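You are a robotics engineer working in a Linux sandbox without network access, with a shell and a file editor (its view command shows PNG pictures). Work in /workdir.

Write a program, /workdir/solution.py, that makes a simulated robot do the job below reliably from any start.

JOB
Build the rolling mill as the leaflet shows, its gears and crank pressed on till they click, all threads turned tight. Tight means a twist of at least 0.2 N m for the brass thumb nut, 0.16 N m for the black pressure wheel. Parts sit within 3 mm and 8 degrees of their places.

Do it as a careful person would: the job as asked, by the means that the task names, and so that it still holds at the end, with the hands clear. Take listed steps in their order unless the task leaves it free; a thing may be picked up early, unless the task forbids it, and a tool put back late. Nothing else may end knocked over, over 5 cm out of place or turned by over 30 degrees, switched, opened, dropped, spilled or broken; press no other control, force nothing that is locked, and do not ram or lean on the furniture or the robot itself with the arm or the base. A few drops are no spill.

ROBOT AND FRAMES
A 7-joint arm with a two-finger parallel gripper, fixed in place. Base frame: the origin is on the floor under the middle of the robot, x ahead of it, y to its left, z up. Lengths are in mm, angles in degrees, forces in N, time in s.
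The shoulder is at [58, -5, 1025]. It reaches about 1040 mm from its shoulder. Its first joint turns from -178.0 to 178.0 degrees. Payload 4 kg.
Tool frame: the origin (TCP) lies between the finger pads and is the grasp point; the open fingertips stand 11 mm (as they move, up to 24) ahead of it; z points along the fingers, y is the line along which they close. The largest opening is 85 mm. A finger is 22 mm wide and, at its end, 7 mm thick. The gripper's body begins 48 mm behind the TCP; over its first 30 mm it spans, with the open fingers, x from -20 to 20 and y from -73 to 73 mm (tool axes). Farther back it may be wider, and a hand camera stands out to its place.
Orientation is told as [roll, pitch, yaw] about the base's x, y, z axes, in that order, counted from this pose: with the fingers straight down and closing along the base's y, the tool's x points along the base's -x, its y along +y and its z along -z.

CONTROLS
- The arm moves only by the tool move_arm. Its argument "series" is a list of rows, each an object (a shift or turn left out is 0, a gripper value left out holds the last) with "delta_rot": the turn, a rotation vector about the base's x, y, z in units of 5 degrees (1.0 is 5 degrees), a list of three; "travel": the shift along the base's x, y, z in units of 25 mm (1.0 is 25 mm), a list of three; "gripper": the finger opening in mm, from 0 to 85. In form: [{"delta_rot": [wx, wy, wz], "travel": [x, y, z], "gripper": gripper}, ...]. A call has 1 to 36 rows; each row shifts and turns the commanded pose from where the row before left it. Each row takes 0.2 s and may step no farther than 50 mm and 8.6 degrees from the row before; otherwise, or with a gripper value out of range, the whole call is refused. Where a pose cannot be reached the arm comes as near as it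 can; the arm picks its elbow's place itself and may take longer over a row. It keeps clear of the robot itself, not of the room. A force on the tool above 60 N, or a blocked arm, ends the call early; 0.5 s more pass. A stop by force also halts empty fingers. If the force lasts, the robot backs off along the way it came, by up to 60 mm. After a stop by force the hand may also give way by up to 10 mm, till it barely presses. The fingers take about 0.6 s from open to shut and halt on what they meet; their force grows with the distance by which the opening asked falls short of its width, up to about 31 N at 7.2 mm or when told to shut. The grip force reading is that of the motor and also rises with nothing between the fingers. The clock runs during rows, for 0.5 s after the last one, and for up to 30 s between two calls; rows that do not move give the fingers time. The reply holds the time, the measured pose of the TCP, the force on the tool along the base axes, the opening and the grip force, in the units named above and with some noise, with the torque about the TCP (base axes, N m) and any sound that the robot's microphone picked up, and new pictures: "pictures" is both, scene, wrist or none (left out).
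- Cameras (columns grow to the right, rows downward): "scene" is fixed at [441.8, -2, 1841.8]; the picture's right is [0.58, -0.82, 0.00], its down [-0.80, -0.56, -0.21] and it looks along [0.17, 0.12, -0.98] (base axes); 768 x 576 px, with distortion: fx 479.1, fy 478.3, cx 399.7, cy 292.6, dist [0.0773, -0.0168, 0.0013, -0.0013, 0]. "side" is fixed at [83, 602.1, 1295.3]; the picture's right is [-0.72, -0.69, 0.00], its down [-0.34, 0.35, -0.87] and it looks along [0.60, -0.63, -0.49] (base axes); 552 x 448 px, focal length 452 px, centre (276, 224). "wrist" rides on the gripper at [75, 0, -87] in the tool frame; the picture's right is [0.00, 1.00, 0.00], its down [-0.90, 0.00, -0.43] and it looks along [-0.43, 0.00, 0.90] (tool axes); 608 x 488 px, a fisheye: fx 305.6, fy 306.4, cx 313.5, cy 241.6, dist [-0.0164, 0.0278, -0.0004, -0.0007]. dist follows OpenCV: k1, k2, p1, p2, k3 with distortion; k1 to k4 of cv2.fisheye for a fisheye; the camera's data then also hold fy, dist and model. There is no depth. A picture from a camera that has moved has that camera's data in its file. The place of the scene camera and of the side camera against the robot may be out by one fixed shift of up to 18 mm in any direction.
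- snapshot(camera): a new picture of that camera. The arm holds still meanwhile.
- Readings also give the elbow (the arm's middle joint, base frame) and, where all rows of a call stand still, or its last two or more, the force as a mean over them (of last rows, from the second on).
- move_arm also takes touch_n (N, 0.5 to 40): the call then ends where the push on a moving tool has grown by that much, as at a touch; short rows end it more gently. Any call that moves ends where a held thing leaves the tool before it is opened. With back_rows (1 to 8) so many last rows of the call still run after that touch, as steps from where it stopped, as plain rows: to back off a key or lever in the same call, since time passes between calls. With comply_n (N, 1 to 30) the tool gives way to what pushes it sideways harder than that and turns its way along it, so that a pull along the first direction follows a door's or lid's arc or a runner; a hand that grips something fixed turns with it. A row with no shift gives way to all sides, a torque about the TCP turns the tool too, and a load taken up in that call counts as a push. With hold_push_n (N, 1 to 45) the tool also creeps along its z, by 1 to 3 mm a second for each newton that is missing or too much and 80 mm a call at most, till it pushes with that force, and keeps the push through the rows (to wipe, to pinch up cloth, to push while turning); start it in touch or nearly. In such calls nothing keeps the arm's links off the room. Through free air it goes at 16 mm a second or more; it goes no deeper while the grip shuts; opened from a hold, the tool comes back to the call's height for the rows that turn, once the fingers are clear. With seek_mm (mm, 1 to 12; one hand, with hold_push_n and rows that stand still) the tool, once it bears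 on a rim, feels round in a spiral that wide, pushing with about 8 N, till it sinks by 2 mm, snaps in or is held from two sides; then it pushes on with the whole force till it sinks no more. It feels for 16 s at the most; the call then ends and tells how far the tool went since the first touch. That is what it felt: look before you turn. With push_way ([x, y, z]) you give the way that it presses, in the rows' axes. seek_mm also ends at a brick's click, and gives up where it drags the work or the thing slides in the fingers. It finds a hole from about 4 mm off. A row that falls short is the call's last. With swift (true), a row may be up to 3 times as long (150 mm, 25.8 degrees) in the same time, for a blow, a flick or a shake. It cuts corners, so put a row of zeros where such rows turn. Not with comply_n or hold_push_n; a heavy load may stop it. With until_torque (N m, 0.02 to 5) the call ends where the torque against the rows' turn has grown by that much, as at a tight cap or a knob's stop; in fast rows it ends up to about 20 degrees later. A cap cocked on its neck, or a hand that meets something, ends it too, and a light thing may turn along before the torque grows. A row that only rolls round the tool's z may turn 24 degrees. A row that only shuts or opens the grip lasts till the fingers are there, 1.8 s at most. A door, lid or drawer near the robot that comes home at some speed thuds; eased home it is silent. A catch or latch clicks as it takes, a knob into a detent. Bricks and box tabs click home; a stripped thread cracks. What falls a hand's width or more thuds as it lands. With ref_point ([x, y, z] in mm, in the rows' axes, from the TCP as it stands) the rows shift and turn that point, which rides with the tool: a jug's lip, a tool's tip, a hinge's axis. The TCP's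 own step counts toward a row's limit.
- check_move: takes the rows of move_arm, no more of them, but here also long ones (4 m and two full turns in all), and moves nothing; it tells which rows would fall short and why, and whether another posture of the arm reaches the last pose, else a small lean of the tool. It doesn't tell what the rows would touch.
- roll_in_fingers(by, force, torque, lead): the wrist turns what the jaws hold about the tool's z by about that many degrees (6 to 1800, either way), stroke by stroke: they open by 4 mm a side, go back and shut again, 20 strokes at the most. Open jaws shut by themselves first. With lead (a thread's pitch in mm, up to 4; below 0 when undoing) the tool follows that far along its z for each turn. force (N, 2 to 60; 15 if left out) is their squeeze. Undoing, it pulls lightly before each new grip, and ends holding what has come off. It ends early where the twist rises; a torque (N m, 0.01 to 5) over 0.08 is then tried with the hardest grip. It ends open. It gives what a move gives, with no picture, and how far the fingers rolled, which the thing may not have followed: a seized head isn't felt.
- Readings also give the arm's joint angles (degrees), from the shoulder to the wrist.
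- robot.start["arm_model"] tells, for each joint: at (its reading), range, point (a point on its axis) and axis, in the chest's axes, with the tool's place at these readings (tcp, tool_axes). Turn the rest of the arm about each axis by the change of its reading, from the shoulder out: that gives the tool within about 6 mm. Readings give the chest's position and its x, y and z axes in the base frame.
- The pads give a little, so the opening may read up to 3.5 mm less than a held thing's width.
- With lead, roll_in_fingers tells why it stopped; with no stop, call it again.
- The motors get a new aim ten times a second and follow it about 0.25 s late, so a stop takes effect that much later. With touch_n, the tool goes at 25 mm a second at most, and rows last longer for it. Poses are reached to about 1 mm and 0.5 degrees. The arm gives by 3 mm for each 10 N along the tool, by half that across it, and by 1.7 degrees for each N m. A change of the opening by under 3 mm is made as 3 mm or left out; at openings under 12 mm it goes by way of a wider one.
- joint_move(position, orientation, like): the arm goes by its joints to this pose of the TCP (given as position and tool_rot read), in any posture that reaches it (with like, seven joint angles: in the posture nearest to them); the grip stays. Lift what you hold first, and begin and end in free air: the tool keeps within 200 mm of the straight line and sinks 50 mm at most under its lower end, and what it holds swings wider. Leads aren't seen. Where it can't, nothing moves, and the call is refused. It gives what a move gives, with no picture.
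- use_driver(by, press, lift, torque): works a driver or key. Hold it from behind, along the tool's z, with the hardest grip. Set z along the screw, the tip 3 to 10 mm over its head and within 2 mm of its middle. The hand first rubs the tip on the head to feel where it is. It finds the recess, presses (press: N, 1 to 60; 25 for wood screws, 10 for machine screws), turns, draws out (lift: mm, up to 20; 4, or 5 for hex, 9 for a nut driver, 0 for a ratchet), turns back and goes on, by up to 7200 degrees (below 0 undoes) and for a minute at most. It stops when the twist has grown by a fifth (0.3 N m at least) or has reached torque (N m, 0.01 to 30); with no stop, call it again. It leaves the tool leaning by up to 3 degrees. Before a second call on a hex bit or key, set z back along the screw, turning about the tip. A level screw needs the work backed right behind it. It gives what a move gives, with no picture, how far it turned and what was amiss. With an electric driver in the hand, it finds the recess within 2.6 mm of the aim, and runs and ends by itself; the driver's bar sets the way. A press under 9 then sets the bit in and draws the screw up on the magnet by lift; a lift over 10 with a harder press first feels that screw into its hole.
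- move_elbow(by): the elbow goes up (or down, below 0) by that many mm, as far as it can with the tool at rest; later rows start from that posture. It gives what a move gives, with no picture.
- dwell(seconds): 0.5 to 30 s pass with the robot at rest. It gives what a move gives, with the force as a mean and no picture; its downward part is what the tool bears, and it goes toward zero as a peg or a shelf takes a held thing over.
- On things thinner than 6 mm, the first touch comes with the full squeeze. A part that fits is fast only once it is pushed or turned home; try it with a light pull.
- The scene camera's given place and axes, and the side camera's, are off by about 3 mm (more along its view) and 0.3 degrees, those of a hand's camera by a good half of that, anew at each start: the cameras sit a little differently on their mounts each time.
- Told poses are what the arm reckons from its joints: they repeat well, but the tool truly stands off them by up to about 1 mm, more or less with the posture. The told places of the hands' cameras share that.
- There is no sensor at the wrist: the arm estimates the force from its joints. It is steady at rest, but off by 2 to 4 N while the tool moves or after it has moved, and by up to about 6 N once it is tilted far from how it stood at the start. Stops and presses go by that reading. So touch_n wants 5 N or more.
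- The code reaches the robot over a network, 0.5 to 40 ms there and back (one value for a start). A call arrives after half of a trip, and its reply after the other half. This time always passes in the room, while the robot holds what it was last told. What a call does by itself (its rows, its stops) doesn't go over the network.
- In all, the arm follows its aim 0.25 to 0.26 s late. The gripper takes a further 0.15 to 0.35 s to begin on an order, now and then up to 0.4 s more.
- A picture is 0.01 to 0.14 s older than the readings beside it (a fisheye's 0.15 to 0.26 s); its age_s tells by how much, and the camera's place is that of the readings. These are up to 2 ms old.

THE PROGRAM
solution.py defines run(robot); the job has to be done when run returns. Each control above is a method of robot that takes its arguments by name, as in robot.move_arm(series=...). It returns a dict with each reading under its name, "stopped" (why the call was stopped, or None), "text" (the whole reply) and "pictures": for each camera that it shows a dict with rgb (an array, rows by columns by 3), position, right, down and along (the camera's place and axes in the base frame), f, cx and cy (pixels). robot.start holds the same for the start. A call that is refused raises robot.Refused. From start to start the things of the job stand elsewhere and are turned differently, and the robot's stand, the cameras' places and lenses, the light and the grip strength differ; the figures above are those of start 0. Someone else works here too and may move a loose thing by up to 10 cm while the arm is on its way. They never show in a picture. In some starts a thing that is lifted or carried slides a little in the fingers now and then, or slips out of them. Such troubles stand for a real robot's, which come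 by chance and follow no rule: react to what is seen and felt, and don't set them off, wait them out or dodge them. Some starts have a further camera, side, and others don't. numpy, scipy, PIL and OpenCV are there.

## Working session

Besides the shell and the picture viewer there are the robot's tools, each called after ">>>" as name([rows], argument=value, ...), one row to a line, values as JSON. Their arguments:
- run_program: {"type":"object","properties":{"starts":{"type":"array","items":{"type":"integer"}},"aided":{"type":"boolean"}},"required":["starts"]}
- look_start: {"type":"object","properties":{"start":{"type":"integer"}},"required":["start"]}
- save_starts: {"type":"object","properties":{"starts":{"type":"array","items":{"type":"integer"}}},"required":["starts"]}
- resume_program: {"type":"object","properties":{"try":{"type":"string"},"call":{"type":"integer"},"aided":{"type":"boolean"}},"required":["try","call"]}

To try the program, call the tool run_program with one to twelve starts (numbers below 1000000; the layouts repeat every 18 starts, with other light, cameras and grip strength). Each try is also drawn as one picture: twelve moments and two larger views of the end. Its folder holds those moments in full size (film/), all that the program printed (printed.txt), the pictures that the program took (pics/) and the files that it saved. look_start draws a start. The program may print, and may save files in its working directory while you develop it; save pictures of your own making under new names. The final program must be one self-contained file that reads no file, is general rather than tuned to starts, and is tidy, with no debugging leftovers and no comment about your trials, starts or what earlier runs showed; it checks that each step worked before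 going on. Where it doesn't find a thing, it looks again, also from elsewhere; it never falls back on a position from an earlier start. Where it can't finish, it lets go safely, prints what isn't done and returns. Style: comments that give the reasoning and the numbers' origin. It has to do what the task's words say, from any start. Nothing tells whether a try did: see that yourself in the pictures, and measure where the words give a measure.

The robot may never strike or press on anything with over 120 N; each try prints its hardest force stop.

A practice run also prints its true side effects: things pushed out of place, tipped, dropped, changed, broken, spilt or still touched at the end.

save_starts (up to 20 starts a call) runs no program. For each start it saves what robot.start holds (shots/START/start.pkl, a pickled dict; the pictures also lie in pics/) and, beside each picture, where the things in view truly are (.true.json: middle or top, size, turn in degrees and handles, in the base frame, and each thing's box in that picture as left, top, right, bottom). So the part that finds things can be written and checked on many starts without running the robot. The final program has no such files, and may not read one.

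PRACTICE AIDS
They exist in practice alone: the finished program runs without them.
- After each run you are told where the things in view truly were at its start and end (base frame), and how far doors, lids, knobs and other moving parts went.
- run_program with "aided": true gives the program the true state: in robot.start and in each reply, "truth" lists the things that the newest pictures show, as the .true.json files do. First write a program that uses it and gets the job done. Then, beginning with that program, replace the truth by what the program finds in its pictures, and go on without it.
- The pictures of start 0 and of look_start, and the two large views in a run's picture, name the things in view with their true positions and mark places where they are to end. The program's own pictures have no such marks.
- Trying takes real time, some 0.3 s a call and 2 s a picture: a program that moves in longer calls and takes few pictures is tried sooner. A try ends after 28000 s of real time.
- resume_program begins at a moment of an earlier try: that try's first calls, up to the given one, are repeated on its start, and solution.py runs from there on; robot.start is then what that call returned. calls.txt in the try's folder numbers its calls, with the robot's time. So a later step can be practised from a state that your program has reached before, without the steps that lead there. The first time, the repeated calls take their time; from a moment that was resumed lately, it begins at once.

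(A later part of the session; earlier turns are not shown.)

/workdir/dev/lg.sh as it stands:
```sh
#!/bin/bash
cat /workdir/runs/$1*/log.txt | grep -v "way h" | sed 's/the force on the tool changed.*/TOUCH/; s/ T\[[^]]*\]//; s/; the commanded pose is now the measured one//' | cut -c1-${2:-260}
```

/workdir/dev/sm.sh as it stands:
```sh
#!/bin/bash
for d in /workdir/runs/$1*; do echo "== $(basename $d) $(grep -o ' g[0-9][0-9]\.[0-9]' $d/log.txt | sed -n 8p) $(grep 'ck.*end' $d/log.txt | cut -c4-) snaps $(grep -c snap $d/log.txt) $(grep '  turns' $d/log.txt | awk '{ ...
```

```bash
cd /workdir; ls runs/024_start72 | head -30; dev/lg.sh 024_start72 230 | grep -n "CHECK steel\|DROP centre" ; dev/lg.sh 024_start72 230 | sed -n '/DROP centre/,$p' | grep -v "^  view\|audit\|hand " | head -170
```

```text
calls.txt
ck114.pkl
ck125.pkl
ck134.pkl
ck145.pkl
ck159.pkl
ck170.pkl
ck18.pkl
ck181.pkl
ck191.pkl
ck207.pkl
ck219.pkl
ck228.pkl
ck238.pkl
ck254.pkl
ck268.pkl
ck284.pkl
ck29.pkl
ck296.pkl
ck308.pkl
ck319.pkl
ck330.pkl
ck341.pkl
ck352.pkl
ck363.pkl
ck372.pkl
ck385.pkl
ck40.pkl
ck51.pkl
ck62.pkl
304:CHECK steel table 56 [0.99] [1.09 0.92 0.  ] 0.0 0.92
351:CHECK steel table 62 [1.0] [ 0.69 -0.33  0.  ] 1.4 0.86
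572:DROP centre gear [  0.54 -56.47 188.53]
DROP centre gear [  0.54 -56.47 188.53]
  #235 t651 move n4 g=30.0 p[609.7 58.1 947.0] F[0.4 2.9 -0.9] o30.4 g0.1 j[3 86 11 53 -51] heard: thud
  #236 t652 move n1 p[609.7 58.6 972.0] F[1.0 3.6 0.5] o30.4 g0.0 j[3 84 11 57 -50] 
  #237 t654 move n5 g=0.0 p[609.6 58.6 972.0] F[1.3 3.2 -0.1] o0.0 g23.8 j[3 84 11 57 -50] 
TROUBLE dropped on purpose
  #238 t655 move n3 p[609.4 57.8 1011.9] F[0.0 2.1 -2.7] o0.0 g24.6 j[2 79 10 64 -49] 
== ck 238 centre gear real 927s cpu 86s
  #239 t658 move n12 pic g=85.0 p[497.6 93.2 955.0] F[1.1 1.9 2.5] o85.1 g0.1 j[-12 99 6 56 -5] 
  #240 t660 move n7 pic g=85.0 p[595.1 6.7 954.9] F[0.7 2.3 1.6] o85.1 g0.0 j[-9 81 6 63 -4] 
  #241 t662 move n8 pic g=85.0 p[589.6 -56.8 814.9] F[-0.8 2.0 0.3] o85.1 g0.2 j[-8 86 7 50 4] 
  #242 t664 move n8 pic g=85.0 p[502.8 25.3 832.8] F[0.3 1.6 0.5] o85.1 g0.0 j[-6 117 8 23 -7] 
  #243 t668 move n16 pic g=85.0 p[461.8 33.5 836.4] F[2.2 3.6 -0.5] o85.1 g0.1 j[-28 123 37 24 53] 
   make_out centre gear [(1.2, 178, 20), (1.27, 180, 19), (1.27, 180, 19), (1.18, 180, 19), (0.0, 0, 19)]
EXAMINE centre gear [96, 97, 98] [595.7530131926616, 31.5882787945837, 757.6832192447007] 1.27 [  1.73 -75.8   19.35]
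   TRUE-est mill [-1.24  0.92 -0.03] yaw 1 tilt 180 est tilt 180
ROUTE centre gear 13.5 False w 48 [ 0.    3.5  -9.05] [-0.   -0.26  0.97] gripcost 0.70 
  #244 t676 move n12 pic g=64.0 p[529.6 -24.5 826.9] F[0.1 1.8 1.8] o64.0 g0.0 j[-30 109 12 28 40] 
seen 99 [-0.35 -0.33  0.  ] [5.1] 0.29 1.0
   TRUE-est mill [-1.23  1.4  -0.03] yaw -4 tilt 180 est tilt 180
  #245 t678 move n7 g=64.0 p[597.4 38.7 804.5] F[1.1 2.5 0.6] o64.0 g0.0 j[-27 97 15 32 37] 
  #246 t680 move n3 touch_n=7 p[597.8 38.5 787.6] F[0.4 2.8 3.2] o64.0 g0.1 j[-26 97 15 30 37] 
  #247 t682 move n4 pic g=0.0 p[597.8 38.7 787.9] F[1.0 2.5 2.9] o46.4 g32.5 j[-26 97 15 30 37] 
   TRUE-est tool [ 1.37  0.09 -0.33] yaw -4 tilt 180 est tilt 180
  #248 t683 move n3 p[596.3 38.2 815.8] F[-1.5 1.8 -6.3] o46.4 g33.3 j[-28 96 14 34 37] 
  #249 t688 move n26 p[414.5 113.5 792.5] F[-0.5 1.8 -2.4] o46.4 g32.9 j[-2 124 69 51 11] 
  #250 t690 move n3 touch_n=7 p[414.2 113.6 773.8] F[-1.4 2.2 4.9] o46.4 g32.1 j[-2 124 71 50 7] stopped in row 3: TOUCH
  #251 t691 move n1 p[413.8 113.6 777.8] F[-1.4 2.3 -2.2] o46.4 g32.5 j[-2 124 71 50 8] 
  #252 t692 move n3 touch_n=7 p[414.0 113.3 773.7] F[-0.4 0.3 3.8] o46.4 g32.2 j[-2 124 71 50 7] 
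  #253 t694 move n3 g=62.4 p[414.0 113.3 773.7] F[-0.6 1.5 -0.5] o62.7 g0.1 j[-1 124 71 50 7] 
  #254 t695 move n3 p[413.9 113.6 811.1] F[-0.3 1.3 -1.8] o62.7 g0.1 j[-3 124 67 53 14] 
== ck 254 centre gear real 975s cpu 92s
  #255 t701 move n24 pic g=85.0 p[333.6 129.2 955.8] F[1.0 1.2 -0.3] o85.1 g0.0 j[-2 123 0 50 0] 
  #256 t703 move n7 pic g=85.0 p[428.3 50.3 954.0] F[-1.1 2.8 1.9] o85.1 g0.0 j[7 112 -2 51 3] 
  #257 t705 move n8 pic g=85.0 p[446.4 5.2 814.1] F[-0.1 0.9 1.2] o85.1 g0.1 j[6 116 -5 33 18] 
  #258 t709 move n17 pic g=85.0 p[448.1 52.8 847.1] F[0.4 0.5 1.1] o85.1 g0.2 j[-19 113 14 40 82] 
  #259 t715 move n27 pic g=85.0 p[349.1 82.8 814.1] F[0.6 2.3 0.7] o85.1 g0.2 j[30 132 -28 28 -62] 
   make_out centre gear [(1.28, 117, 16), (1.34, 118, 16), (1.34, 118, 16), (1.25, 118, 16), (1.25, 118, 16)]
EXAMINE centre gear [103, 104, 105] [437.38102706878755, 92.32813853742941, 757.6832192447007] 1.34 [-142.94 -156.03   16.44]
   TRUE-est mill [-0.14 -0.14 -0.12] yaw -2 tilt 117 est tilt 118
ROUTE centre gear 7.0 False w 48 [-3.29 12.26  8.62] [ 0.24 -0.91 -0.34] gripcost 0.58 
  #260 t722 move n17 pic g=64.0 p[366.1 70.0 846.9] F[-0.4 2.6 0.0] o64.3 g0.0 j[8 127 -5 33 5] 
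seen 106 [0.51 0.2  0.  ] [-1.15] 0.31 0.67
   TRUE-est mill [-0.24 -0.31 -0.12] yaw -1 tilt 117 est tilt 118
  #261 t726 move n19 g=64.0 p[439.6 90.7 815.2] F[-2.0 2.0 3.5] o64.3 g0.2 j[11 94 -41 79 -24] 
  #262 t729 move n3 touch_n=7 p[439.8 90.8 771.8] F[0.1 1.8 4.1] o64.3 g0.1 j[10 94 -42 75 -21] 
  #263 t731 move n4 pic g=0.0 p[439.8 90.7 772.1] F[0.0 1.5 4.3] o46.1 g32.7 j[10 94 -42 75 -21] 
   TRUE-est tool [ 0.19 -0.34  0.44] yaw -1 tilt 117 est tilt 118
  #264 t732 move n3 p[439.3 90.9 802.6] F[-0.9 3.0 1.0] o46.1 g32.8 j[10 94 -41 78 -23] 
  #265 t740 move n35 p[778.9 -230.8 788.2] F[-0.6 1.9 0.4] o46.1 g32.7 j[3 74 -38 20 33] 
  #266 t741 move n3 touch_n=7 p[778.8 -229.8 768.5] F[-0.9 1.3 2.2] o46.1 g32.5 j[1 75 -38 17 35] 
  #267 t743 move n3 g=62.1 p[778.4 -230.0 766.8] F[-0.1 2.7 1.9] o62.4 g0.1 j[1 75 -38 17 35] 
  #268 t744 move n3 p[778.2 -230.7 806.9] F[-0.5 2.3 0.3] o62.4 g0.0 j[5 74 -39 22 33] 
== ck 268 centre gear real 1029s cpu 96s
  #269 t746 move n10 pic g=85.0 p[681.8 -169.9 954.2] F[1.2 2.3 1.7] o85.1 g0.0 j[13 52 -10 76 6] 
  #270 t748 move n7 pic g=85.0 p[749.3 -241.2 954.6] F[0.1 2.9 1.1] o85.1 g0.0 j[14 27 -12 84 3] 
  #271 t752 move n16 pic g=85.0 p[650.0 -197.1 835.7] F[0.6 3.0 1.8] o85.1 g0.1 j[28 80 -29 47 -68] 
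  #272 t756 move n17 pic g=85.0 p[708.3 -205.8 810.0] F[-0.2 2.6 1.4] o85.1 g0.0 j[9 42 -8 74 4] 
  #273 t761 move n20 pic g=85.0 p[751.4 -220.7 828.4] F[1.4 1.0 0.6] o85.1 g0.0 j[-9 70 12 34 82] 
   make_out centre gear [(1.24, 1, 20), (1.3, 0, 19), (1.3, 0, 19), (1.16, 0, 19), (0.67, 118, 16)]
EXAMINE centre gear [110, 111, 112] [780.6524603465085, -227.56688613002822, 757.6832192447007] 1.3 [ 321.28 -138.98   19.35]
   TRUE-est mill [ 0.22  0.42 -0.03] yaw 2 tilt 0 est tilt 0
ROUTE centre gear 5.0 True w 16 [-2.76  0.74 38.2 ] [ 0.17 -0.04 -0.98] gripcost 0.00 
  #274 t767 move n15 pic g=32.0 p[727.6 -243.1 837.1] F[1.5 4.0 0.7] o32.3 g0.1 j[0 47 -6 65 38] 
seen 113 [-0.83 -0.33  0.  ] [1.12] 0.34 1.0
   TRUE-est mill [ 0.57  1.23 -0.03] yaw 1 tilt 0 est tilt 0
  #275 t769 move n5 g=32.0 p[778.0 -230.4 810.1] F[-0.4 1.8 1.8] o32.3 g0.0 j[0 27 -6 73 36] 
  #276 t771 move n3 touch_n=7 p[777.8 -230.8 778.0] F[-0.2 3.2 1.0] o32.3 g0.1 j[0 29 -6 70 36] 
  #277 t773 move n4 pic g=0.0 p[777.8 -230.9 778.0] F[-0.1 3.0 1.0] o16.0 g32.5 j[0 29 -6 70 36] 
   TRUE-est tool [ 1.25  0.17 -0.76] yaw 0 tilt 0 est tilt 0
  #278 t774 move n3 p[777.8 -230.9 808.0] F[1.1 2.4 -3.2] o16.0 g32.3 j[0 27 -6 73 36] 
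  #279 t780 move n30 pic p[650.8 98.7 939.6] F[-0.0 2.0 -0.4] o16.0 g33.1 j[27 66 -10 71 -65] 
frame [-0.05  0.45  0.  ] 0.77
   TRUE-est tool [ 1.25 -0.08 -0.17] yaw 0 tilt 0 est tilt 0
  #280 t782 move n3 p[650.3 98.9 931.7] F[0.4 3.2 0.1] o16.0 g32.7 j[29 66 -11 70 -64] 
  #281 t784 move n3 touch_n=7 p[650.7 99.4 909.0] F[-0.1 1.5 -0.2] o16.0 g32.7 j[28 69 -12 66 -64] 
   short 0.2
   TRUE-est tool [ 0.66  0.55 -0.88] yaw 0 tilt 0 est tilt 0
  #282 t785 move n3 g=22.0 p[650.5 98.7 908.0] F[-0.3 1.6 0.1] o22.4 g0.0 j[28 69 -12 66 -64] 
  #283 t786 move n3 p[650.5 98.7 947.5] F[0.0 2.5 -1.5] o22.4 g0.1 j[29 65 -11 72 -64] 
  #284 t793 move n28 pic g=85.0 p[585.9 32.3 885.6] F[1.7 3.3 1.4] o85.1 g0.1 j[-18 110 17 20 81] 
CHECK centre gear 116 [0.97] [1.42 0.45 0.  ] 0.3 0.46
   TRUE-est mill [-0.19 -0.81  0.17] yaw 0 tilt 0 est tilt 0
== ck 284 brass gear real 1098s cpu 100s
ROUTE brass gear 8.2 True w 34.4 [11.83  0.   17.87] [-0.34  0.   -0.94] gripcost 1.50 
  #285 t802 move n29 pic g=50.4 p[706.6 -18.4 831.2] F[0.1 2.8 1.7] o50.4 g0.0 j[8 59 -34 69 -35] 
seen 117 [-0.8   0.58  0.  ] [0.5] 0.44 0.9848484848484849
  #286 t803 move n5 g=50.4 p[746.0 -72.9 815.3] F[0.1 4.1 2.5] o50.4 g0.0 j[9 39 -33 79 -37] 
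  #287 t806 move n3 touch_n=7 p[745.8 -72.6 777.9] F[0.8 3.1 3.6] o50.4 g0.0 j[8 41 -33 75 -35] 
  #288 t807 move n4 pic g=0.0 p[745.8 -72.7 778.2] F[0.7 3.3 4.0] o33.6 g32.8 j[8 41 -33 75 -35] 
  #289 t809 move n3 p[745.5 -72.3 808.7] F[-2.4 1.6 -1.3] o33.6 g32.7 j[8 40 -33 78 -37] 
  #290 t811 move n11 pic p[732.6 10.2 808.6] F[-0.5 2.4 2.6] o33.6 g33.1 j[6 32 -29 87 -28] 
frame [-1.3  -0.41  0.  ] 0.65
  #291 t813 move n3 p[726.4 16.6 809.0] F[0.4 2.4 1.6] o33.6 g32.9 j[6 36 -29 84 -27] 
  #292 t815 move n3 touch_n=7 p[700.8 42.3 810.0] F[1.0 1.6 0.2] o33.6 g32.8 j[7 49 -30 78 -25] 
   short -0.1
  #293 t817 move n5 hold_push_n=24 seek_mm=3 push_way=[-0.71 0.71 -0.0] p[698.9 43.1 810.5] F[10.1 -4.3 0.4] o33.6 g32.7 j[7 55 -30 72 -24] the tool went since the first touch: [-1.4, 0.5, 0.8] | heard: snap | stopped in row 5: it
   left -2.0 [-1.96 -0.73  0.86]
  #294 t819 move n3 g=39.6 p[698.7 43.2 810.9] F[2.9 1.5 0.3] o39.7 g0.2 j[7 55 -30 72 -24] 
  #295 t820 move n3 p[726.2 15.2 810.9] F[-0.8 3.2 1.0] o39.7 g0.0 j[7 43 -30 79 -25] 
  #296 t824 move n17 pic g=85.0 p[588.8 -79.3 869.2] F[1.1 2.3 1.4] o84.8 g0.0 j[-4 110 -17 18 32] 
CHECK brass gear 120 [0.98] [-0.32 -1.66  0.  ] 0.8 0.64
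== ck 296 black gear real 1146s cpu 103s
ROUTE black gear 7.5 True w 34.4 [ 10.67   0.   -16.64] [-0.26  0.    0.97] gripcost 1.38 
  #297 t830 move n16 pic g=50.4 p[724.6 -58.0 827.1] F[0.8 2.2 3.6] o50.9 g0.2 j[12 56 -34 68 -35] 
seen 121 [1.04 0.92 0.  ] [0.4] 0.5 0.8257575757575758
  #298 t832 move n6 g=50.4 p[766.5 -117.3 815.5] F[-0.4 2.9 2.6] o50.9 g0.0 j[13 32 -34 80 -38] 
  #299 t834 move n3 touch_n=7 p[765.9 -117.2 778.1] F[-0.3 2.3 1.4] o50.9 g0.0 j[12 34 -34 76 -36] 
  #300 t836 move n4 pic g=0.0 p[766.0 -117.2 778.3] F[-0.2 2.4 0.8] o33.6 g32.5 j[12 34 -34 76 -36] 
  #301 t837 move n3 p[765.9 -117.3 808.3] F[0.4 1.8 -0.4] o33.6 g32.5 j[12 33 -33 79 -38] 
  #302 t841 move n16 pic p[722.6 25.8 845.2] F[-0.6 2.2 1.2] o33.6 g32.4 j[15 16 -24 102 -41] 
frame [-1.27 -0.18  0.  ] 0.61
  #303 t842 move n3 p[717.2 32.1 845.3] F[1.2 2.7 0.0] o33.6 g32.9 j[15 21 -24 99 -40] 
  #304 t844 move n3 touch_n=7 p[702.9 46.2 845.2] F[1.7 0.1 0.7] o33.6 g32.6 j[18 32 -26 94 -39] 
   short -0.2
  #305 t846 move n5 hold_push_n=24 seek_mm=3 push_way=[-0.71 0.71 -0.0] p[701.1 47.1 845.9] F[8.5 -4.6 -0.3] o33.6 g32.7 j[18 37 -25 90 -38] the tool went since the first touch: [-1.5, 0.6, 0.6] | heard: snap | stopped in row 5: i
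   left -2.1 [-2.06 -0.68  0.55]
  #306 t847 move n3 g=39.6 p[700.9 47.0 846.3] F[0.7 2.6 0.1] o39.7 g0.1 j[18 36 -25 91 -39] 
  #307 t848 move n3 p[728.7 18.8 846.4] F[-0.2 2.5 0.3] o39.7 g0.0 j[18 14 -26 102 -42] 
  #308 t854 move n17 pic g=85.0 p[607.7 -46.9 856.7] F[0.8 1.7 1.3] o84.8 g0.1 j[1 108 -18 18 29] 
CHECK black gear 124 [0.91] [-0.83 -1.34  0.  ] 0.1 0.59
== ck 308 crank real 1194s cpu 105s
ROUTE crank 15.1 False w 15.6 [40.43 -2.48 42.21] [-0.09  0.15 -0.98] gripcost 0.00 
  #309 t858 move n15 pic g=31.6 p[705.9 -35.5 839.9] F[0.4 2.7 0.5] o31.2 g0.1 j[-11 58 -1 64 74] 
seen 125 [ 0.18 -0.69  0.  ] [0.01] 0.76 0.8909090909090909
  #310 t860 move n7 g=31.6 p[737.8 -3.0 815.1] F[1.1 2.4 0.4] o31.2 g0.0 j[-10 50 -1 66 71] 
  #311 t862 move n3 touch_n=7 p[737.9 -3.6 781.8] F[-0.3 2.1 3.0] o31.2 g0.1 j[-10 52 -1 62 72] 
  #312 t864 move n4 pic g=0.0 p[737.9 -3.6 782.0] F[-0.4 1.8 3.1] o15.7 g33.2 j[-10 52 -1 62 72] 
  #313 t865 move n3 p[737.5 -3.7 811.1] F[0.6 1.8 1.6] o15.7 g32.8 j[-10 50 -1 66 71] 
  #314 t872 move n29 p[747.1 -252.1 801.2] F[1.0 2.4 -0.2] o15.7 g33.0 j[4 42 -8 63 25] 
  #315 t873 move n3 touch_n=7 p[747.9 -253.0 790.8] F[-0.4 2.3 1.8] o15.2 g32.9 j[4 42 -8 62 25] stopped in row 1: TOUCH
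  #316 t874 move n1 p[747.0 -252.3 794.9] F[1.0 3.0 -1.2] o15.2 g32.8 j[4 43 -8 63 25] 
  #317 t875 move n3 touch_n=7 p[747.0 -252.8 791.0] F[-0.4 2.1 1.3] o15.2 g32.8 j[4 43 -8 62 25] stopped in row 1: TOUCH
  #318 t876 move n3 g=31.7 p[747.0 -252.8 791.0] F[-0.3 2.4 0.9] o32.3 g0.0 j[4 43 -8 62 25] 
  #319 t877 move n3 p[747.1 -252.7 831.6] F[0.6 3.2 1.9] o32.3 g0.0 j[4 40 -8 67 24] 
== ck 319 crank real 1230s cpu 106s
ROUTE crank 10.0 True w 19.8 [-9.18 -5.3  23.97] [ 0.71  0.41 -0.57] gripcost 1.10 
  #320 t880 move n8 pic g=35.8 p[687.3 -210.5 811.2] F[0.6 2.5 1.6] o36.5 g0.2 j[9 50 -8 69 4] 
seen 127 [-9.02  1.19  0.  ] [6.67] 0.65 0.8590909090909091
  #321 t884 move n19 g=35.8 p[759.6 -207.1 811.8] F[-1.7 2.6 -1.1] o36.5 g0.1 j[54 49 2 58 -92] 
  #322 t887 move n4 touch_n=7 p[759.4 -207.8 763.4] F[-0.7 1.9 -1.8] o36.5 g0.0 j[54 48 2 57 -94] 
  #323 t889 move n4 pic g=0.0 p[759.9 -206.7 763.7] F[-1.8 3.2 -1.0] o19.5 g32.5 j[54 48 2 57 -95] 
  #324 t890 move n3 p[759.3 -206.7 793.2] F[0.0 2.4 -4.1] o19.5 g33.0 j[54 49 2 58 -93] 
  #325 t896 move n26 pic p[734.2 6.5 813.9] F[-0.2 2.5 1.7] o19.5 g33.4 j[2 3 -44 106 -24] out of reach, approached as far as the arm can: row 23 (row 23: joint 4 at its end (1 is at the shoulder); short by 12.0 mm and 1.0 degrees
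TROUBLE a move ended early: out of reach
  #326 t897 move n3 p[734.1 6.5 843.7] F[-0.6 2.5 1.3] o19.5 g33.0 j[2 2 -44 108 -26] 
  #327 t903 move n26 p[759.8 -207.5 783.0] F[-1.4 2.2 -1.7] o19.5 g33.3 j[61 48 -7 58 -89] 
  #328 t904 move n3 touch_n=7 p[759.8 -208.1 763.7] F[-0.3 0.0 0.6] o19.5 g32.9 j[61 48 -7 57 -90] 
  #329 t906 move n3 g=35.5 p[759.6 -208.1 762.6] F[-0.4 0.5 0.6] o35.5 g0.1 j[61 48 -7 57 -90] 
  #330 t907 move n3 p[759.5 -207.9 802.9] F[-2.7 2.1 -3.5] o35.5 g0.1 j[61 49 -6 58 -88] 
== ck 330 crank real 1271s cpu 107s
ROUTE crank 11.8 True w 19.8 [-9.18 -5.3  23.97] [ 0.71  0.41 -0.57] gripcost 1.10 
  #331 t912 move n20 pic g=35.8 p[682.0 -210.5 812.0] F[-2.3 4.1 2.8] o35.5 g0.0 j[15 52 -14 70 7] 
seen 129 [ 0.18 -1.6   0.  ] [-0.92] 0.64 0.8545454545454545
  #332 t916 move n20 g=35.8 p[760.1 -209.4 812.7] F[-2.0 0.9 -2.0] o35.5 g0.1 j[61 48 -6 60 -88] 
  #333 t919 move n4 touch_n=7 p[759.6 -208.7 764.0] F[-1.2 3.9 -1.2] o35.5 g0.1 j[60 46 -6 59 -91] 
  #334 t921 move n4 pic g=0.0 p[759.7 -208.9 763.8] F[-1.4 4.3 -1.3] o19.5 g33.3 j[60 47 -6 58 -91] 
  #335 t922 move n3 p[759.4 -208.3 793.5] F[-1.4 2.7 -3.0] o19.5 g33.1 j[60 48 -6 59 -89] 
  #336 t928 move n26 pic p[735.7 5.2 823.8] F[0.0 3.4 2.3] o19.5 g33.2 j[7 2 -49 107 -24] out of reach, approached as far as the arm can: row 23 (row 23: joint 4 at its end (1 is at the shoulder); short by 21.0 mm and 2.0 degrees)
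TROUBLE a move ended early: out of reach
  #337 t929 move n3 p[734.9 4.2 853.6] F[-0.5 2.4 2.6] o19.5 g32.8 j[6 1 -49 109 -26] 
  #338 t934 move n24 p[759.2 -209.4 783.7] F[-0.5 2.1 -1.4] o19.5 g33.0 j[60 48 -5 58 -90] 
  #339 t936 move n3 touch_n=7 p[759.0 -209.2 763.7] F[-2.3 3.3 -0.7] o19.5 g32.8 j[60 47 -6 58 -92] 
  #340 t938 move n3 g=35.5 p[759.0 -209.2 763.8] F[-1.9 2.6 -1.1] o35.5 g0.1 j[60 47 -6 58 -92] 
  #341 t939 move n3 p[759.6 -208.6 803.3] F[-0.8 3.8 -4.1] o35.5 g0.0 j[61 48 -6 60 -88] 
== ck 341 crank real 1311s cpu 107s
ROUTE crank 13.7 True w 19.8 [-9.18 -5.3  23.97] [ 0.71  0.41 -0.57] gripcost 1.10 
  #342 t944 move n21 pic g=35.8 p[681.4 -211.8 812.4] F[0.0 3.4 1.5] o35.5 g0.0 j[16 52 -14 70 7] 
seen 131 [-1.14 -0.55  0.  ] [1.42] 0.66 0.8681818181818182
  #343 t948 move n19 g=35.8 p[757.4 -208.9 811.8] F[-1.0 2.6 -1.6] o35.5 g0.0 j[62 51 -7 57 -86] 
  #344 t951 move n4 touch_n=7 p[757.6 -209.2 763.6] F[-1.9 2.4 1.0] o35.5 g0.0 j[61 50 -8 55 -90] 
```

```bash
cd /workdir; dev/lg.sh 024_start78 300 | sed -n '/DROP brass/,/== ck.*black gear/p' | grep -v "^  view\|audit\|hand " | head -120
```

```text
DROP brass gear [117.35   0.06  72.21]
  #403 t1113 move n4 g=47.7 p[639.0 182.8 824.2] F[0.1 -0.9 -1.4] o47.5 g0.0 j[24 49 -35 87 -38] 
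  #404 t1114 move n1 p[639.2 183.3 850.1] F[1.8 0.0 -0.6] o47.5 g0.1 j[24 47 -35 90 -40] 
  #405 t1116 move n5 g=0.0 p[639.3 183.0 849.4] F[0.8 0.1 -1.6] o0.0 g27.3 j[24 47 -35 90 -40] 
TROUBLE dropped on purpose
  #406 t1117 move n3 p[639.5 183.2 889.5] F[-0.3 -0.1 -2.5] o0.0 g26.9 j[24 44 -34 95 -42] 
== ck 406 brass gear real 1528s cpu 137s
  #407 t1121 move n16 pic g=85.0 p[532.4 207.5 954.7] F[0.3 1.4 -1.1] o85.1 g0.1 j[19 86 -11 61 9] 
  #408 t1123 move n7 pic g=85.0 p[626.9 120.3 954.3] F[-0.6 2.1 0.1] o85.1 g0.0 j[21 72 -14 68 10] 
  #409 t1125 move n7 pic g=85.0 p[514.1 105.6 954.5] F[0.0 0.4 0.3] o85.1 g0.0 j[23 96 -11 57 10] 
  #410 t1127 move n8 pic g=85.0 p[632.6 129.8 834.8] F[0.2 0.9 0.4] o85.1 g0.1 j[17 72 -15 61 19] 
  #411 t1132 move n19 pic g=85.0 p[618.9 135.6 826.4] F[0.2 1.4 1.4] o85.1 g0.0 j[-10 104 8 14 92] 
  #412 t1134 move n9 pic g=85.0 p[695.8 235.3 834.9] F[-1.2 0.9 0.8] o85.1 g0.0 j[-6 41 6 77 89] 
   make_out brass gear [(1.11, 89, 7), (1.18, 90, 6), (1.15, 90, 6), (0.67, 0, 17), (0.61, 0, 22)]
EXAMINE brass gear [172, 173, 174] [611.4924802535659, 213.90676548438518, 777.4832192447006] 1.18 [90.69  2.43  6.1 ]
ROUTE brass gear 10.7 True w 34.4 [20.51  0.    7.04] [-0.82  0.   -0.57] gripcost 1.73 
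  #413 t1145 move n12 pic g=50.4 p[644.3 165.8 865.2] F[1.1 -0.1 -0.4] o50.4 g0.1 j[-24 40 -9 92 118] 
seen 175 [-1.41  0.2   0.  ] [0.] 0.36 0.5416666666666666
  #414 t1147 move n9 g=50.4 p[615.1 206.2 781.0] F[1.3 0.8 -1.4] o50.4 g0.1 j[-24 53 -9 77 119] 
  #415 t1149 move n3 touch_n=7 p[614.9 206.9 766.1] F[0.8 -1.5 0.3] o50.4 g0.1 j[-24 53 -8 75 120] 
  #416 t1150 move n4 pic g=0.0 p[614.9 206.7 766.3] F[0.2 -1.2 -0.2] o33.1 g35.9 j[-24 53 -8 75 120] 
  #417 t1152 move n3 p[615.0 206.4 796.1] F[-0.4 0.5 -3.1] o33.1 g35.8 j[-25 53 -9 78 118] 
  #418 t1157 move n23 pic p[609.0 186.6 797.8] F[-6.7 -6.5 2.3] o33.1 g36.4 j[-67 5 28 119 15] stops so far: 1, the hardest at 80 N | stopped in row 14: the force on the tool passed its limit at 80 N (the readings are from after the stop)
TROUBLE a move ended early: stopped in row 14: the force on the tool passed its limit at 80 N (the readings are from after the stop)
  #419 t1159 move n3 p[610.7 188.0 826.2] F[0.8 -1.4 -2.5] o33.1 g35.9 j[-46 9 6 118 14] stops so far: 1, the hardest at 80 N
  #420 t1165 move n29 p[616.8 207.6 784.5] F[0.6 0.1 -2.2] o33.1 g36.1 j[-55 51 20 79 104] stops so far: 1, the hardest at 80 N
  #421 t1166 move n3 touch_n=7 p[615.3 206.8 775.3] F[0.5 -0.9 0.7] o33.1 g35.8 j[-55 52 21 78 104] stops so far: 1, the hardest at 80 N | stopped in row 1: TOUCH
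  #422 t1167 move n1 p[616.4 208.0 779.3] F[0.4 0.4 -2.7] o33.1 g35.6 j[-55 51 21 78 104] stops so far: 1, the hardest at 80 N
  #423 t1168 move n3 touch_n=7 p[615.8 206.8 775.4] F[0.3 -0.1 0.5] o33.1 g35.8 j[-54 52 21 78 104] stops so far: 1, the hardest at 80 N | stopped in row 1: TOUCH
  #424 t1170 move n3 g=49.1 p[615.8 206.8 775.4] F[0.3 0.0 0.4] o49.7 g0.0 j[-54 51 21 78 104] stops so far: 1, the hardest at 80 N
  #425 t1171 move n3 p[616.0 207.6 815.3] F[-0.4 -1.4 -2.7] o49.7 g0.1 j[-55 51 19 81 103] stops so far: 1, the hardest at 80 N
== ck 425 brass gear real 1619s cpu 146s
ROUTE brass gear 11.0 True w 34.4 [20.51  0.   -7.04] [-0.82  0.    0.57] gripcost 1.73 
  #426 t1177 move n10 pic g=50.4 p[642.8 166.2 864.5] F[-0.3 -0.4 -0.8] o49.7 g0.0 j[-54 40 18 92 106] stops so far: 1, the hardest at 80 N
seen 177 [0.21 6.49 0.  ] [0.] 0.37 0.8928571428571429
  #427 t1180 move n10 g=50.4 p[614.6 212.4 781.6] F[1.0 -0.1 -0.9] o49.7 g0.1 j[-54 52 20 78 104] stops so far: 1, the hardest at 80 N
  #428 t1182 move n3 touch_n=7 p[614.9 212.7 765.6] F[0.5 0.0 0.9] o49.7 g0.0 j[-53 52 20 76 104] stops so far: 1, the hardest at 80 N
  #429 t1183 move n4 pic g=0.0 p[615.0 212.7 765.9] F[-0.3 0.6 0.3] o33.7 g35.4 j[-53 52 20 76 104] stops so far: 1, the hardest at 80 N
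  #430 t1184 move n3 p[614.7 212.7 796.6] F[0.4 -0.7 -3.2] o33.7 g35.6 j[-54 52 19 79 103] stops so far: 1, the hardest at 80 N
  #431 t1189 move n23 pic p[607.8 186.8 797.8] F[-5.6 -4.1 1.5] o33.7 g34.8 j[-61 6 22 119 12] stops so far: 2, the hardest at 80 N | stopped in row 15: the force on the tool passed its limit at 73 N (the readings are from after the stop)
TROUBLE a move ended early: stopped in row 15: the force on the tool passed its limit at 73 N (the readings are from after the stop)
  #432 t1191 move n3 p[609.4 186.8 826.5] F[0.3 -0.4 -3.3] o33.7 g35.3 j[-47 9 6 119 12] stops so far: 2, the hardest at 80 N
  #433 t1197 move n29 p[621.4 207.1 784.0] F[6.8 -7.8 1.0] o33.1 g33.1 j[-55 50 21 79 104] stops so far: 2, the hardest at 80 N
  #434 t1199 move n3 touch_n=7 p[613.2 217.4 771.7] F[1.1 -1.9 0.1] o33.1 g33.2 j[-55 52 21 77 103] stops so far: 2, the hardest at 80 N | stopped in row 2: TOUCH
  #435 t1199 move n1 p[614.2 217.1 775.0] F[-0.7 -0.8 -3.4] o33.1 g32.5 j[-55 52 21 77 103] stops so far: 2, the hardest at 80 N
  #436 t1200 move n3 touch_n=7 p[615.3 213.6 768.6] F[2.3 -2.6 -2.6] o33.1 g32.5 j[-55 52 21 77 104] stops so far: 2, the hardest at 80 N | stopped in row 2: TOUCH
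  #437 t1202 move n3 g=39.7 p[614.5 214.8 769.5] F[1.2 -0.8 -1.2] o40.0 g0.1 j[-55 52 21 77 104] stops so far: 2, the hardest at 80 N
  #438 t1203 move n3 p[614.2 214.7 809.6] F[1.2 -0.3 -1.4] o40.0 g0.1 j[-55 52 20 80 102] stops so far: 2, the hardest at 80 N
== ck 438 brass gear real 1679s cpu 150s
ROUTE brass gear 11.2 True w 34.4 [20.35  0.   14.25] [-0.82  0.   -0.57] gripcost 2.11 
  #439 t1211 move n15 pic g=50.4 p[680.0 198.5 840.5] F[-1.0 1.7 -0.2] o50.0 g0.1 j[-33 87 45 31 60] stops so far: 2, the hardest at 80 N
seen 179 [2.94 0.27 0.  ] [0.] 0.22 0.9734848484848485
  #440 t1214 move n13 g=50.4 p[622.0 207.7 781.8] F[0.5 -0.3 -0.6] o50.0 g0.0 j[-56 49 22 80 104] stops so far: 2, the hardest at 80 N
  #441 t1215 move n3 touch_n=7 p[622.2 207.4 766.2] F[0.5 0.1 0.6] o50.0 g0.0 j[-55 49 22 79 104] stops so far: 2, the hardest at 80 N
  #442 t1217 move n4 pic g=0.0 p[622.3 207.4 766.4] F[0.7 0.3 0.8] o34.0 g35.8 j[-55 49 22 79 104] stops so far: 2, the hardest at 80 N
  #443 t1218 move n3 p[622.0 206.0 793.4] F[1.9 -1.9 -9.9] o33.7 g36.0 j[-57 50 23 81 102] stops so far: 2, the hardest at 80 N
  #444 t1223 move n23 pic p[614.9 183.6 799.0] F[-34.7 -26.4 1.7] o33.1 g35.4 j[-57 3 19 120 20] out of reach, approached as far as the arm can: row 13 (row 13: joint 4, 6 at its end (1 is at the shoulder); short by 3.0 mm and 8.0 degrees) | stops so far: 2, the hardest at 80 N
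TROUBLE a move ended early: out of reach
  #445 t1224 move n3 p[629.3 193.7 833.4] F[1.0 -0.9 -1.5] o33.1 g35.9 j[-58 4 17 118 16] stops so far: 2, the hardest at 80 N
  #446 t1230 move n27 p[635.6 216.9 788.0] F[0.2 0.0 -1.7] o33.1 g35.1 j[-68 41 31 87 100] stops so far: 2, the hardest at 80 N
  #447 t1232 move n3 touch_n=7 p[623.8 207.1 768.9] F[2.9 1.1 4.2] o33.1 g36.5 j[-68 48 34 82 99] stops so far: 2, the hardest at 80 N
  #448 t1234 move n3 g=50.0 p[623.7 206.9 768.8] F[1.6 1.1 0.6] o50.4 g0.0 j[-68 48 34 82 99] stops so far: 2, the hardest at 80 N
  #449 t1235 move n3 p[622.4 207.2 805.8] F[1.2 0.5 -3.1] o50.4 g0.1 j[-68 48 33 85 98] stops so far: 2, the hardest at 80 N
== ck 449 brass gear real 1733s cpu 155s
ROUTE brass gear 11.1 True w 34.4 [ 20.35   0.   -14.25] [-0.82  0.    0.57] gripcost 2.11 
  #450 t1242 move n13 pic g=50.4 p[628.6 180.6 833.8] F[0.5 1.2 0.8] o50.4 g0.1 j[-54 68 47 73 66] stops so far: 2, the hardest at 80 N
seen 181 [ 0.61 -1.17  0.  ] [0.] 0.29 0.9116465863453815
  #451 t1245 move n12 g=50.4 p[622.4 205.5 781.0] F[0.8 -0.4 -0.6] o50.4 g0.0 j[-67 49 33 82 98] stops so far: 2, the hardest at 80 N
  #452 t1247 move n3 touch_n=7 p[622.2 206.2 765.6] F[0.2 -0.3 -0.8] o50.4 g0.1 j[-67 49 34 81 99] stops so far: 2, the hardest at 80 N
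  #453 t1249 move n4 pic g=0.0 p[622.3 206.3 765.9] F[-0.0 -0.8 -0.6] o33.1 g35.3 j[-67 50 34 81 99] stops so far: 2, the hardest at 80 N
  #454 t1250 move n3 p[622.4 205.7 792.9] F[1.0 -0.4 -9.0] o33.1 g35.5 j[-67 50 33 82 98] stops so far: 2, the hardest at 80 N
  #455 t1254 move n23 pic p[628.1 194.0 799.8] F[0.0 -1.1 -1.9] o33.1 g35.5 j[-56 2 16 117 16] out of reach, approached as far as the arm can: row 13 (row 13: joint 4, 6 at its end (1 is at the shoulder); short by 3.0 mm and 5.0 degrees) | stops so far: 2, the hardest at 80 N
TROUBLE a move ended early: out of reach
  #456 t1255 move n3 p[627.8 194.3 830.3] F[2.0 -0.2 -2.8] o33.1 g35.5 j[-56 5 15 118 14] stops so far: 2, the hardest at 80 N
  #457 t1261 move n28 p[625.0 202.0 784.0] F[4.1 -5.0 0.6] o33.1 g34.8 j[-64 49 30 82 100] stops so far: 2, the hardest at 80 N
  #458 t1263 move n3 touch_n=7 p[619.8 210.6 766.7] F[0.3 -0.8 -1.0] o33.1 g34.2 j[-63 50 30 80 100] stops so far: 2, the hardest at 80 N
  #459 t1265 move n3 g=49.1 p[619.8 210.5 766.7] F[0.2 -0.8 -0.5] o49.1 g0.1 j[-63 50 30 80 100] stops so far: 2, the hardest at 80 N
  #460 t1266 move n3 p[619.6 210.5 806.6] F[1.9 -0.4 -1.7] o49.1 g0.1 j[-64 50 28 82 99] stops so far: 2, the hardest at 80 N
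== ck 460 brass gear real 1785s cpu 159s
ROUTE brass gear 11.3 True w 34.4 [20.31  0.   14.43] [-0.77  0.   -0.64] gripcost 2.34 
  #461 t1272 move n12 pic g=50.4 p[627.0 183.7 836.0] F[0.2 1.6 -1.2] o49.1 g0.0 j[-49 68 43 71 67] stops so far: 2, the hardest at 80 N
seen 183 [-1.32  6.02  0.  ] [0.] 0.24 0.5037878787878788
  #462 t1276 move n13 g=50.4 p[619.7 213.2 781.7] F[0.4 -1.0 -0.8] o49.1 g0.0 j[-65 46 27 84 102] stops so far: 2, the hardest at 80 N
  #463 t1277 move n3 touch_n=7 p[620.8 212.8 765.7] F[0.8 -0.3 -0.2] o49.1 g0.0 j[-65 46 28 83 103] stops so far: 2, the hardest at 80 N
  #464 t1279 move n4 pic g=0.0 p[620.8 212.8 765.9] F[0.9 -0.1 -0.9] o33.1 g35.3 j[-65 46 28 83 103] stops so far: 2, the hardest at 80 N
  #465 t1280 move n3 p[621.1 211.9 792.3] F[1.6 -4.1 -10.0] o33.1 g35.6 j[-65 46 27 84 102] stops so far: 2, the hardest at 80 N
  #466 t1285 move n23 pic p[632.6 185.1 806.5] F[0.6 0.3 -1.3] o33.1 g36.3 j[-44 32 -1 96 -45] stops so far: 2, the hardest at 80 N
frame [-1.8 -0.1  0. ] 0.65
  #467 t1286 move n3 p[626.7 190.0 806.3] F[2.8 -1.2 -2.0] o33.1 g35.3 j[-44 36 -1 93 -45] stops so far: 2, the hardest at 80 N
  #468 t1288 move n3 touch_n=7 p[622.1 194.0 806.3] F[1.7 -1.7 -1.4] o33.1 g35.6 j[-44 39 -2 91 -45] stops so far: 2, the hardest at 80 N | stopped in row 1: TOUCH
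  #469 t1289 move n1 p[624.8 192.2 806.1] F[0.0 1.0 -1.0] o33.1 g35.5 j[-44 37 -2 92 -45] stops so far: 2, the hardest at 80 N
  #470 t1290 move n3 touch_n=7 p[622.3 194.5 805.5] F[0.6 -0.2 -2.8] o33.1 g35.6 j[-44 38 -2 91 -46] stops so far: 2, the hardest at 80 N | stopped in row 1: TOUCH
   short 29.6
  #471 t1307 move n5 hold_push_n=24 seek_mm=3 push_way=[-0.71 0.71 -0.0] p[622.2 194.4 802.7] F[6.5 -6.1 -1.9] o33.1 g35.2 j[-41 38 -4 91 -45] the tool went since the first touch: [0.1, 0.0, -3.3] | stops so far: 2, the hardest at 80 N
   left 29.6 [29.55  0.58 -3.45]
  #472 t1308 move n4 pic p[627.9 187.7 804.2] F[0.6 -0.7 -2.1] o33.1 g36.0 j[-41 34 -4 95 -44] stops so far: 2, the hardest at 80 N
frame [-2.18  0.22  0.  ] 0.69
  #473 t1310 move n3 p[627.2 187.7 806.0] F[2.4 -0.7 -2.7] o33.1 g36.2 j[-41 36 -4 94 -44] stops so far: 2, the hardest at 80 N
  #474 t1311 move n3 touch_n=7 p[621.5 193.4 807.2] F[1.2 -1.8 -2.2] o33.1 g35.8 j[-41 39 -4 91 -44] stops so far: 2, the hardest at 80 N | stopped in row 1: TOUCH
  #475 t1312 move n1 p[624.0 191.2 806.0] F[-0.2 -0.2 -1.5] o33.1 g36.1 j[-41 37 -4 92 -44] stops so far: 2, the hardest at 80 N
  #476 t1313 move n3 touch_n=7 p[621.8 193.8 806.4] F[0.5 -1.8 -2.0] o33.1 g36.1 j[-41 38 -5 92 -44] stops so far: 2, the hardest at 80 N | stopped in row 1: TOUCH
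   short 29.7
  #477 t1332 move n5 hold_push_n=32 seek_mm=5 push_way=[-0.71 0.71 -0.0] p[596.5 215.4 820.2] F[7.1 -6.7 -1.7] o33.1 g36.0 j[-39 55 -6 79 -45] the tool went since the first touch: [-24.8, 22.1, 13.8] | stops so far: 2, the hardest at 80 N | stopped in row 5: it sank and bears again, or is held from 
   left -3.5 [-3.47 -2.7  14.05]
TROUBLE the brass gear does not go in
  #478 t1333 move n3 p[621.7 190.4 820.3] F[0.8 -1.4 -0.9] o33.1 g35.9 j[-38 46 -6 86 -44] stops so far: 2, the hardest at 80 N
  #479 t1341 move n36 p[621.1 212.1 784.3] F[1.8 -4.5 8.8] o32.8 g35.5 j[-62 46 24 84 104] stops so far: 2, the hardest at 80 N
  #480 t1343 move n3 touch_n=7 p[619.5 213.8 766.4] F[1.2 0.1 -0.9] o32.8 g36.4 j[-62 46 24 82 105] stops so far: 2, the hardest at 80 N
  #481 t1344 move n3 g=39.1 p[619.6 213.8 766.5] F[1.4 0.2 -0.4] o38.9 g0.1 j[-62 46 24 82 105] stops so far: 2, the hardest at 80 N
  #482 t1345 move n3 p[620.3 213.7 807.0] F[0.5 0.5 -1.9] o38.9 g0.0 j[-62 46 23 85 103] stops so far: 2, the hardest at 80 N
== ck 482 brass gear real 1918s cpu 163s
ROUTE brass gear 11.4 True w 34.4 [19.68  0.   15.44] [-0.71  0.   -0.71] gripcost 2.47 
  #483 t1354 move n14 pic g=50.4 p[627.4 186.8 834.7] F[0.0 1.9 0.4] o50.8 g0.1 j[-47 68 41 70 69] stops so far: 2, the hardest at 80 N
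seen 187 [-0.7  -4.54  0.  ] [0.] 0.12 0.27058823529411763
TROUBLE the brass gear is not where it was
  #484 t1355 move n3 g=56.8 p[627.4 186.9 834.7] F[-0.1 1.9 0.5] o56.9 g0.1 j[-47 68 41 70 69] stops so far: 2, the hardest at 80 N
  #485 t1356 move n3 p[627.2 186.3 875.1] F[0.6 3.4 -2.1] o56.9 g0.1 j[-48 65 39 74 70] stops so far: 2, the hardest at 80 N
== ck 485 brass gear real 1931s cpu 168s
  #486 t1360 move n17 pic g=85.0 p[505.6 239.5 954.7] F[1.1 0.8 -0.5] o84.8 g0.0 j[-34 87 20 62 -16] stops so far: 2, the hardest at 80 N
  #487 t1362 move n7 pic g=85.0 p[600.1 153.3 954.8] F[-0.6 1.3 0.6] o84.8 g0.1 j[-28 75 19 67 -14] stops so far: 2, the hardest at 80 N
```

```bash
cd /workdir; for s in 73 75 86; do dev/sm.sh 024_start$s | uniq -c | tail -22; done
```

```text
      1 EXAMINE crank  1.5 [ 228.6  -110.36    9.  ]
      1 ROUTE crank -0.4 False w 15.78442008153786  gripcost -0.37 ROUGH
      1 EXAMINE crank  1.52 [ 230.53 -110.3     9.46]
      1 ROUTE crank -0.4 False w 15.830178859807575  gripcost -0.37 ROUGH
      1 EXAMINE crank  1.54 [ 230.33 -110.34    9.28]
      1 ROUTE crank -0.4 False w 15.769588534531977  gripcost -0.37 ROUGH
      1 EXAMINE crank  1.49 [ 230.38 -111.26    9.25]
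      1 ROUTE crank -0.4 False w 15.87556923031093  gripcost -0.37 ROUGH
      1 TROUBLE a move ended early: stopped in row 3: the held thing left the tool; the commanded pose is now the measured one
      1 EXAMINE crank  1.5 [ 235.13 -116.08    9.21]
      1 ROUTE crank -0.4 False w 15.762536083207806  gripcost -0.37 ROUGH
      1 EXAMINE crank  1.52 [ 230.25 -122.12    9.58]
      1 ROUTE crank -0.4 False w 15.746364952807312  gripcost -0.38 ROUGH
      1 EXAMINE crank  1.49 [ 230.4  -122.65    9.35]
      1 ROUTE crank -0.4 False w 15.808600646182981  gripcost -0.37 ROUGH
      1 EXAMINE crank  1.5 [ 229.59 -122.19    9.44]
      1 ROUTE crank -0.4 False w 15.775820879352977  gripcost -0.37 ROUGH
      1 EXAMINE crank  1.48 [ 229.61 -122.62    9.75]
      1 ROUTE crank -0.4 False w 15.833305996930449  gripcost -0.37 ROUGH
      1 EXAMINE crank  1.5 [ 229.27 -122.51    9.26]
      1 ROUTE crank -0.4 False w 15.717828996741446  gripcost -0.38 ROUGH
      1 FAILED Traceback (most recent call last):
      1 heard: thud
      1 EXAMINE crank  1.43 [ 251.16 -162.84    9.72]
      1 ROUTE crank -0.4 False w 15.4096396998778  gripcost -0.39 ROUGH
      1 EXAMINE crank  1.53 [ 274.19 -158.47    9.3 ]
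      1 ROUTE crank -0.4 False w 15.731857636812606  gripcost -0.38 ROUGH
      1 EXAMINE crank  1.55 [ 273.91 -158.62    9.63]
      1 ROUTE crank -0.4 False w 15.689449265085159  gripcost -0.38 ROUGH
      1 EXAMINE crank  1.56 [ 274.9  -158.44    9.52]
      1 ROUTE crank -0.4 False w 15.638417624452416  gripcost -0.38 ROUGH
      1 EXAMINE crank  1.54 [ 273.9  -158.37    9.78]
      1 ROUTE crank -0.4 False w 15.605597088259287  gripcost -0.38 ROUGH
      1 EXAMINE crank  1.57 [ 274.11 -157.79    9.74]
      1 ROUTE crank -0.4 False w 15.91537740507141  gripcost -0.37 ROUGH
      1 EXAMINE crank  1.54 [ 275.09 -158.05    9.77]
      1 ROUTE crank -0.4 False w 15.609979607879438  gripcost -0.38 ROUGH
      1 EXAMINE crank  1.53 [ 274.31 -157.54    9.74]
      1 ROUTE crank -0.4 False w 15.550329387855925  gripcost -0.38 ROUGH
      1 EXAMINE crank  1.59 [ 274.36 -157.94    9.58]
      1 ROUTE crank -0.4 False w 15.76176336747028  gripcost -0.37 ROUGH
      1 EXAMINE crank  1.52 [ 274.28 -157.87    9.7 ]
      1 ROUTE crank -0.4 False w 15.646542124324299  gripcost -0.38 ROUGH
      1 FAILED Traceback (most recent call last):
      1 ROUTE crank -0.1 False w 15.327047429555478  gripcost -0.14 ROUGH
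      1 EXAMINE crank  1.51 [193.6  129.57   9.62]
      1 ROUTE crank -0.1 False w 15.49026931376909  gripcost -0.13 ROUGH
      1 EXAMINE crank  1.51 [193.55 130.03   9.63]
      1 ROUTE crank -0.1 False w 15.431637477403115  gripcost -0.14 ROUGH
      1 EXAMINE crank  1.51 [194.58 129.64  10.06]
      1 ROUTE crank -0.1 False w 15.358250924823324  gripcost -0.14 ROUGH
      1 EXAMINE crank  1.5 [194.28 129.78   9.8 ]
      1 ROUTE crank -0.1 False w 15.322860685019918  gripcost -0.14 ROUGH
      1 EXAMINE crank  1.51 [193.58 129.96   9.72]
      1 ROUTE crank -0.1 False w 15.347297951492124  gripcost -0.14 ROUGH
      1 EXAMINE crank  1.48 [193.74 129.31  10.04]
      1 ROUTE crank -0.2 False w 15.159166517461585  gripcost -0.15 ROUGH
      1 EXAMINE crank  1.5 [194.25 131.47   9.66]
      1 ROUTE crank -0.1 False w 15.4722833970593  gripcost -0.13 ROUGH
      1 EXAMINE crank  1.49 [194.62 129.81  11.18]
      1 ROUTE crank -0.1 False w 16.149159508688854  gripcost -0.11 ROUGH
      1 EXAMINE crank  1.48 [193.04 130.3   10.  ]
      1 ROUTE crank -0.1 False w 15.436245817241797  gripcost -0.14 ROUGH
      1 EXAMINE crank  1.51 [194.92 129.51   9.82]
      1 ROUTE crank -0.1 False w 15.400717633548084  gripcost -0.14 ROUGH
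      1 FAILED Traceback (most recent call last):
```

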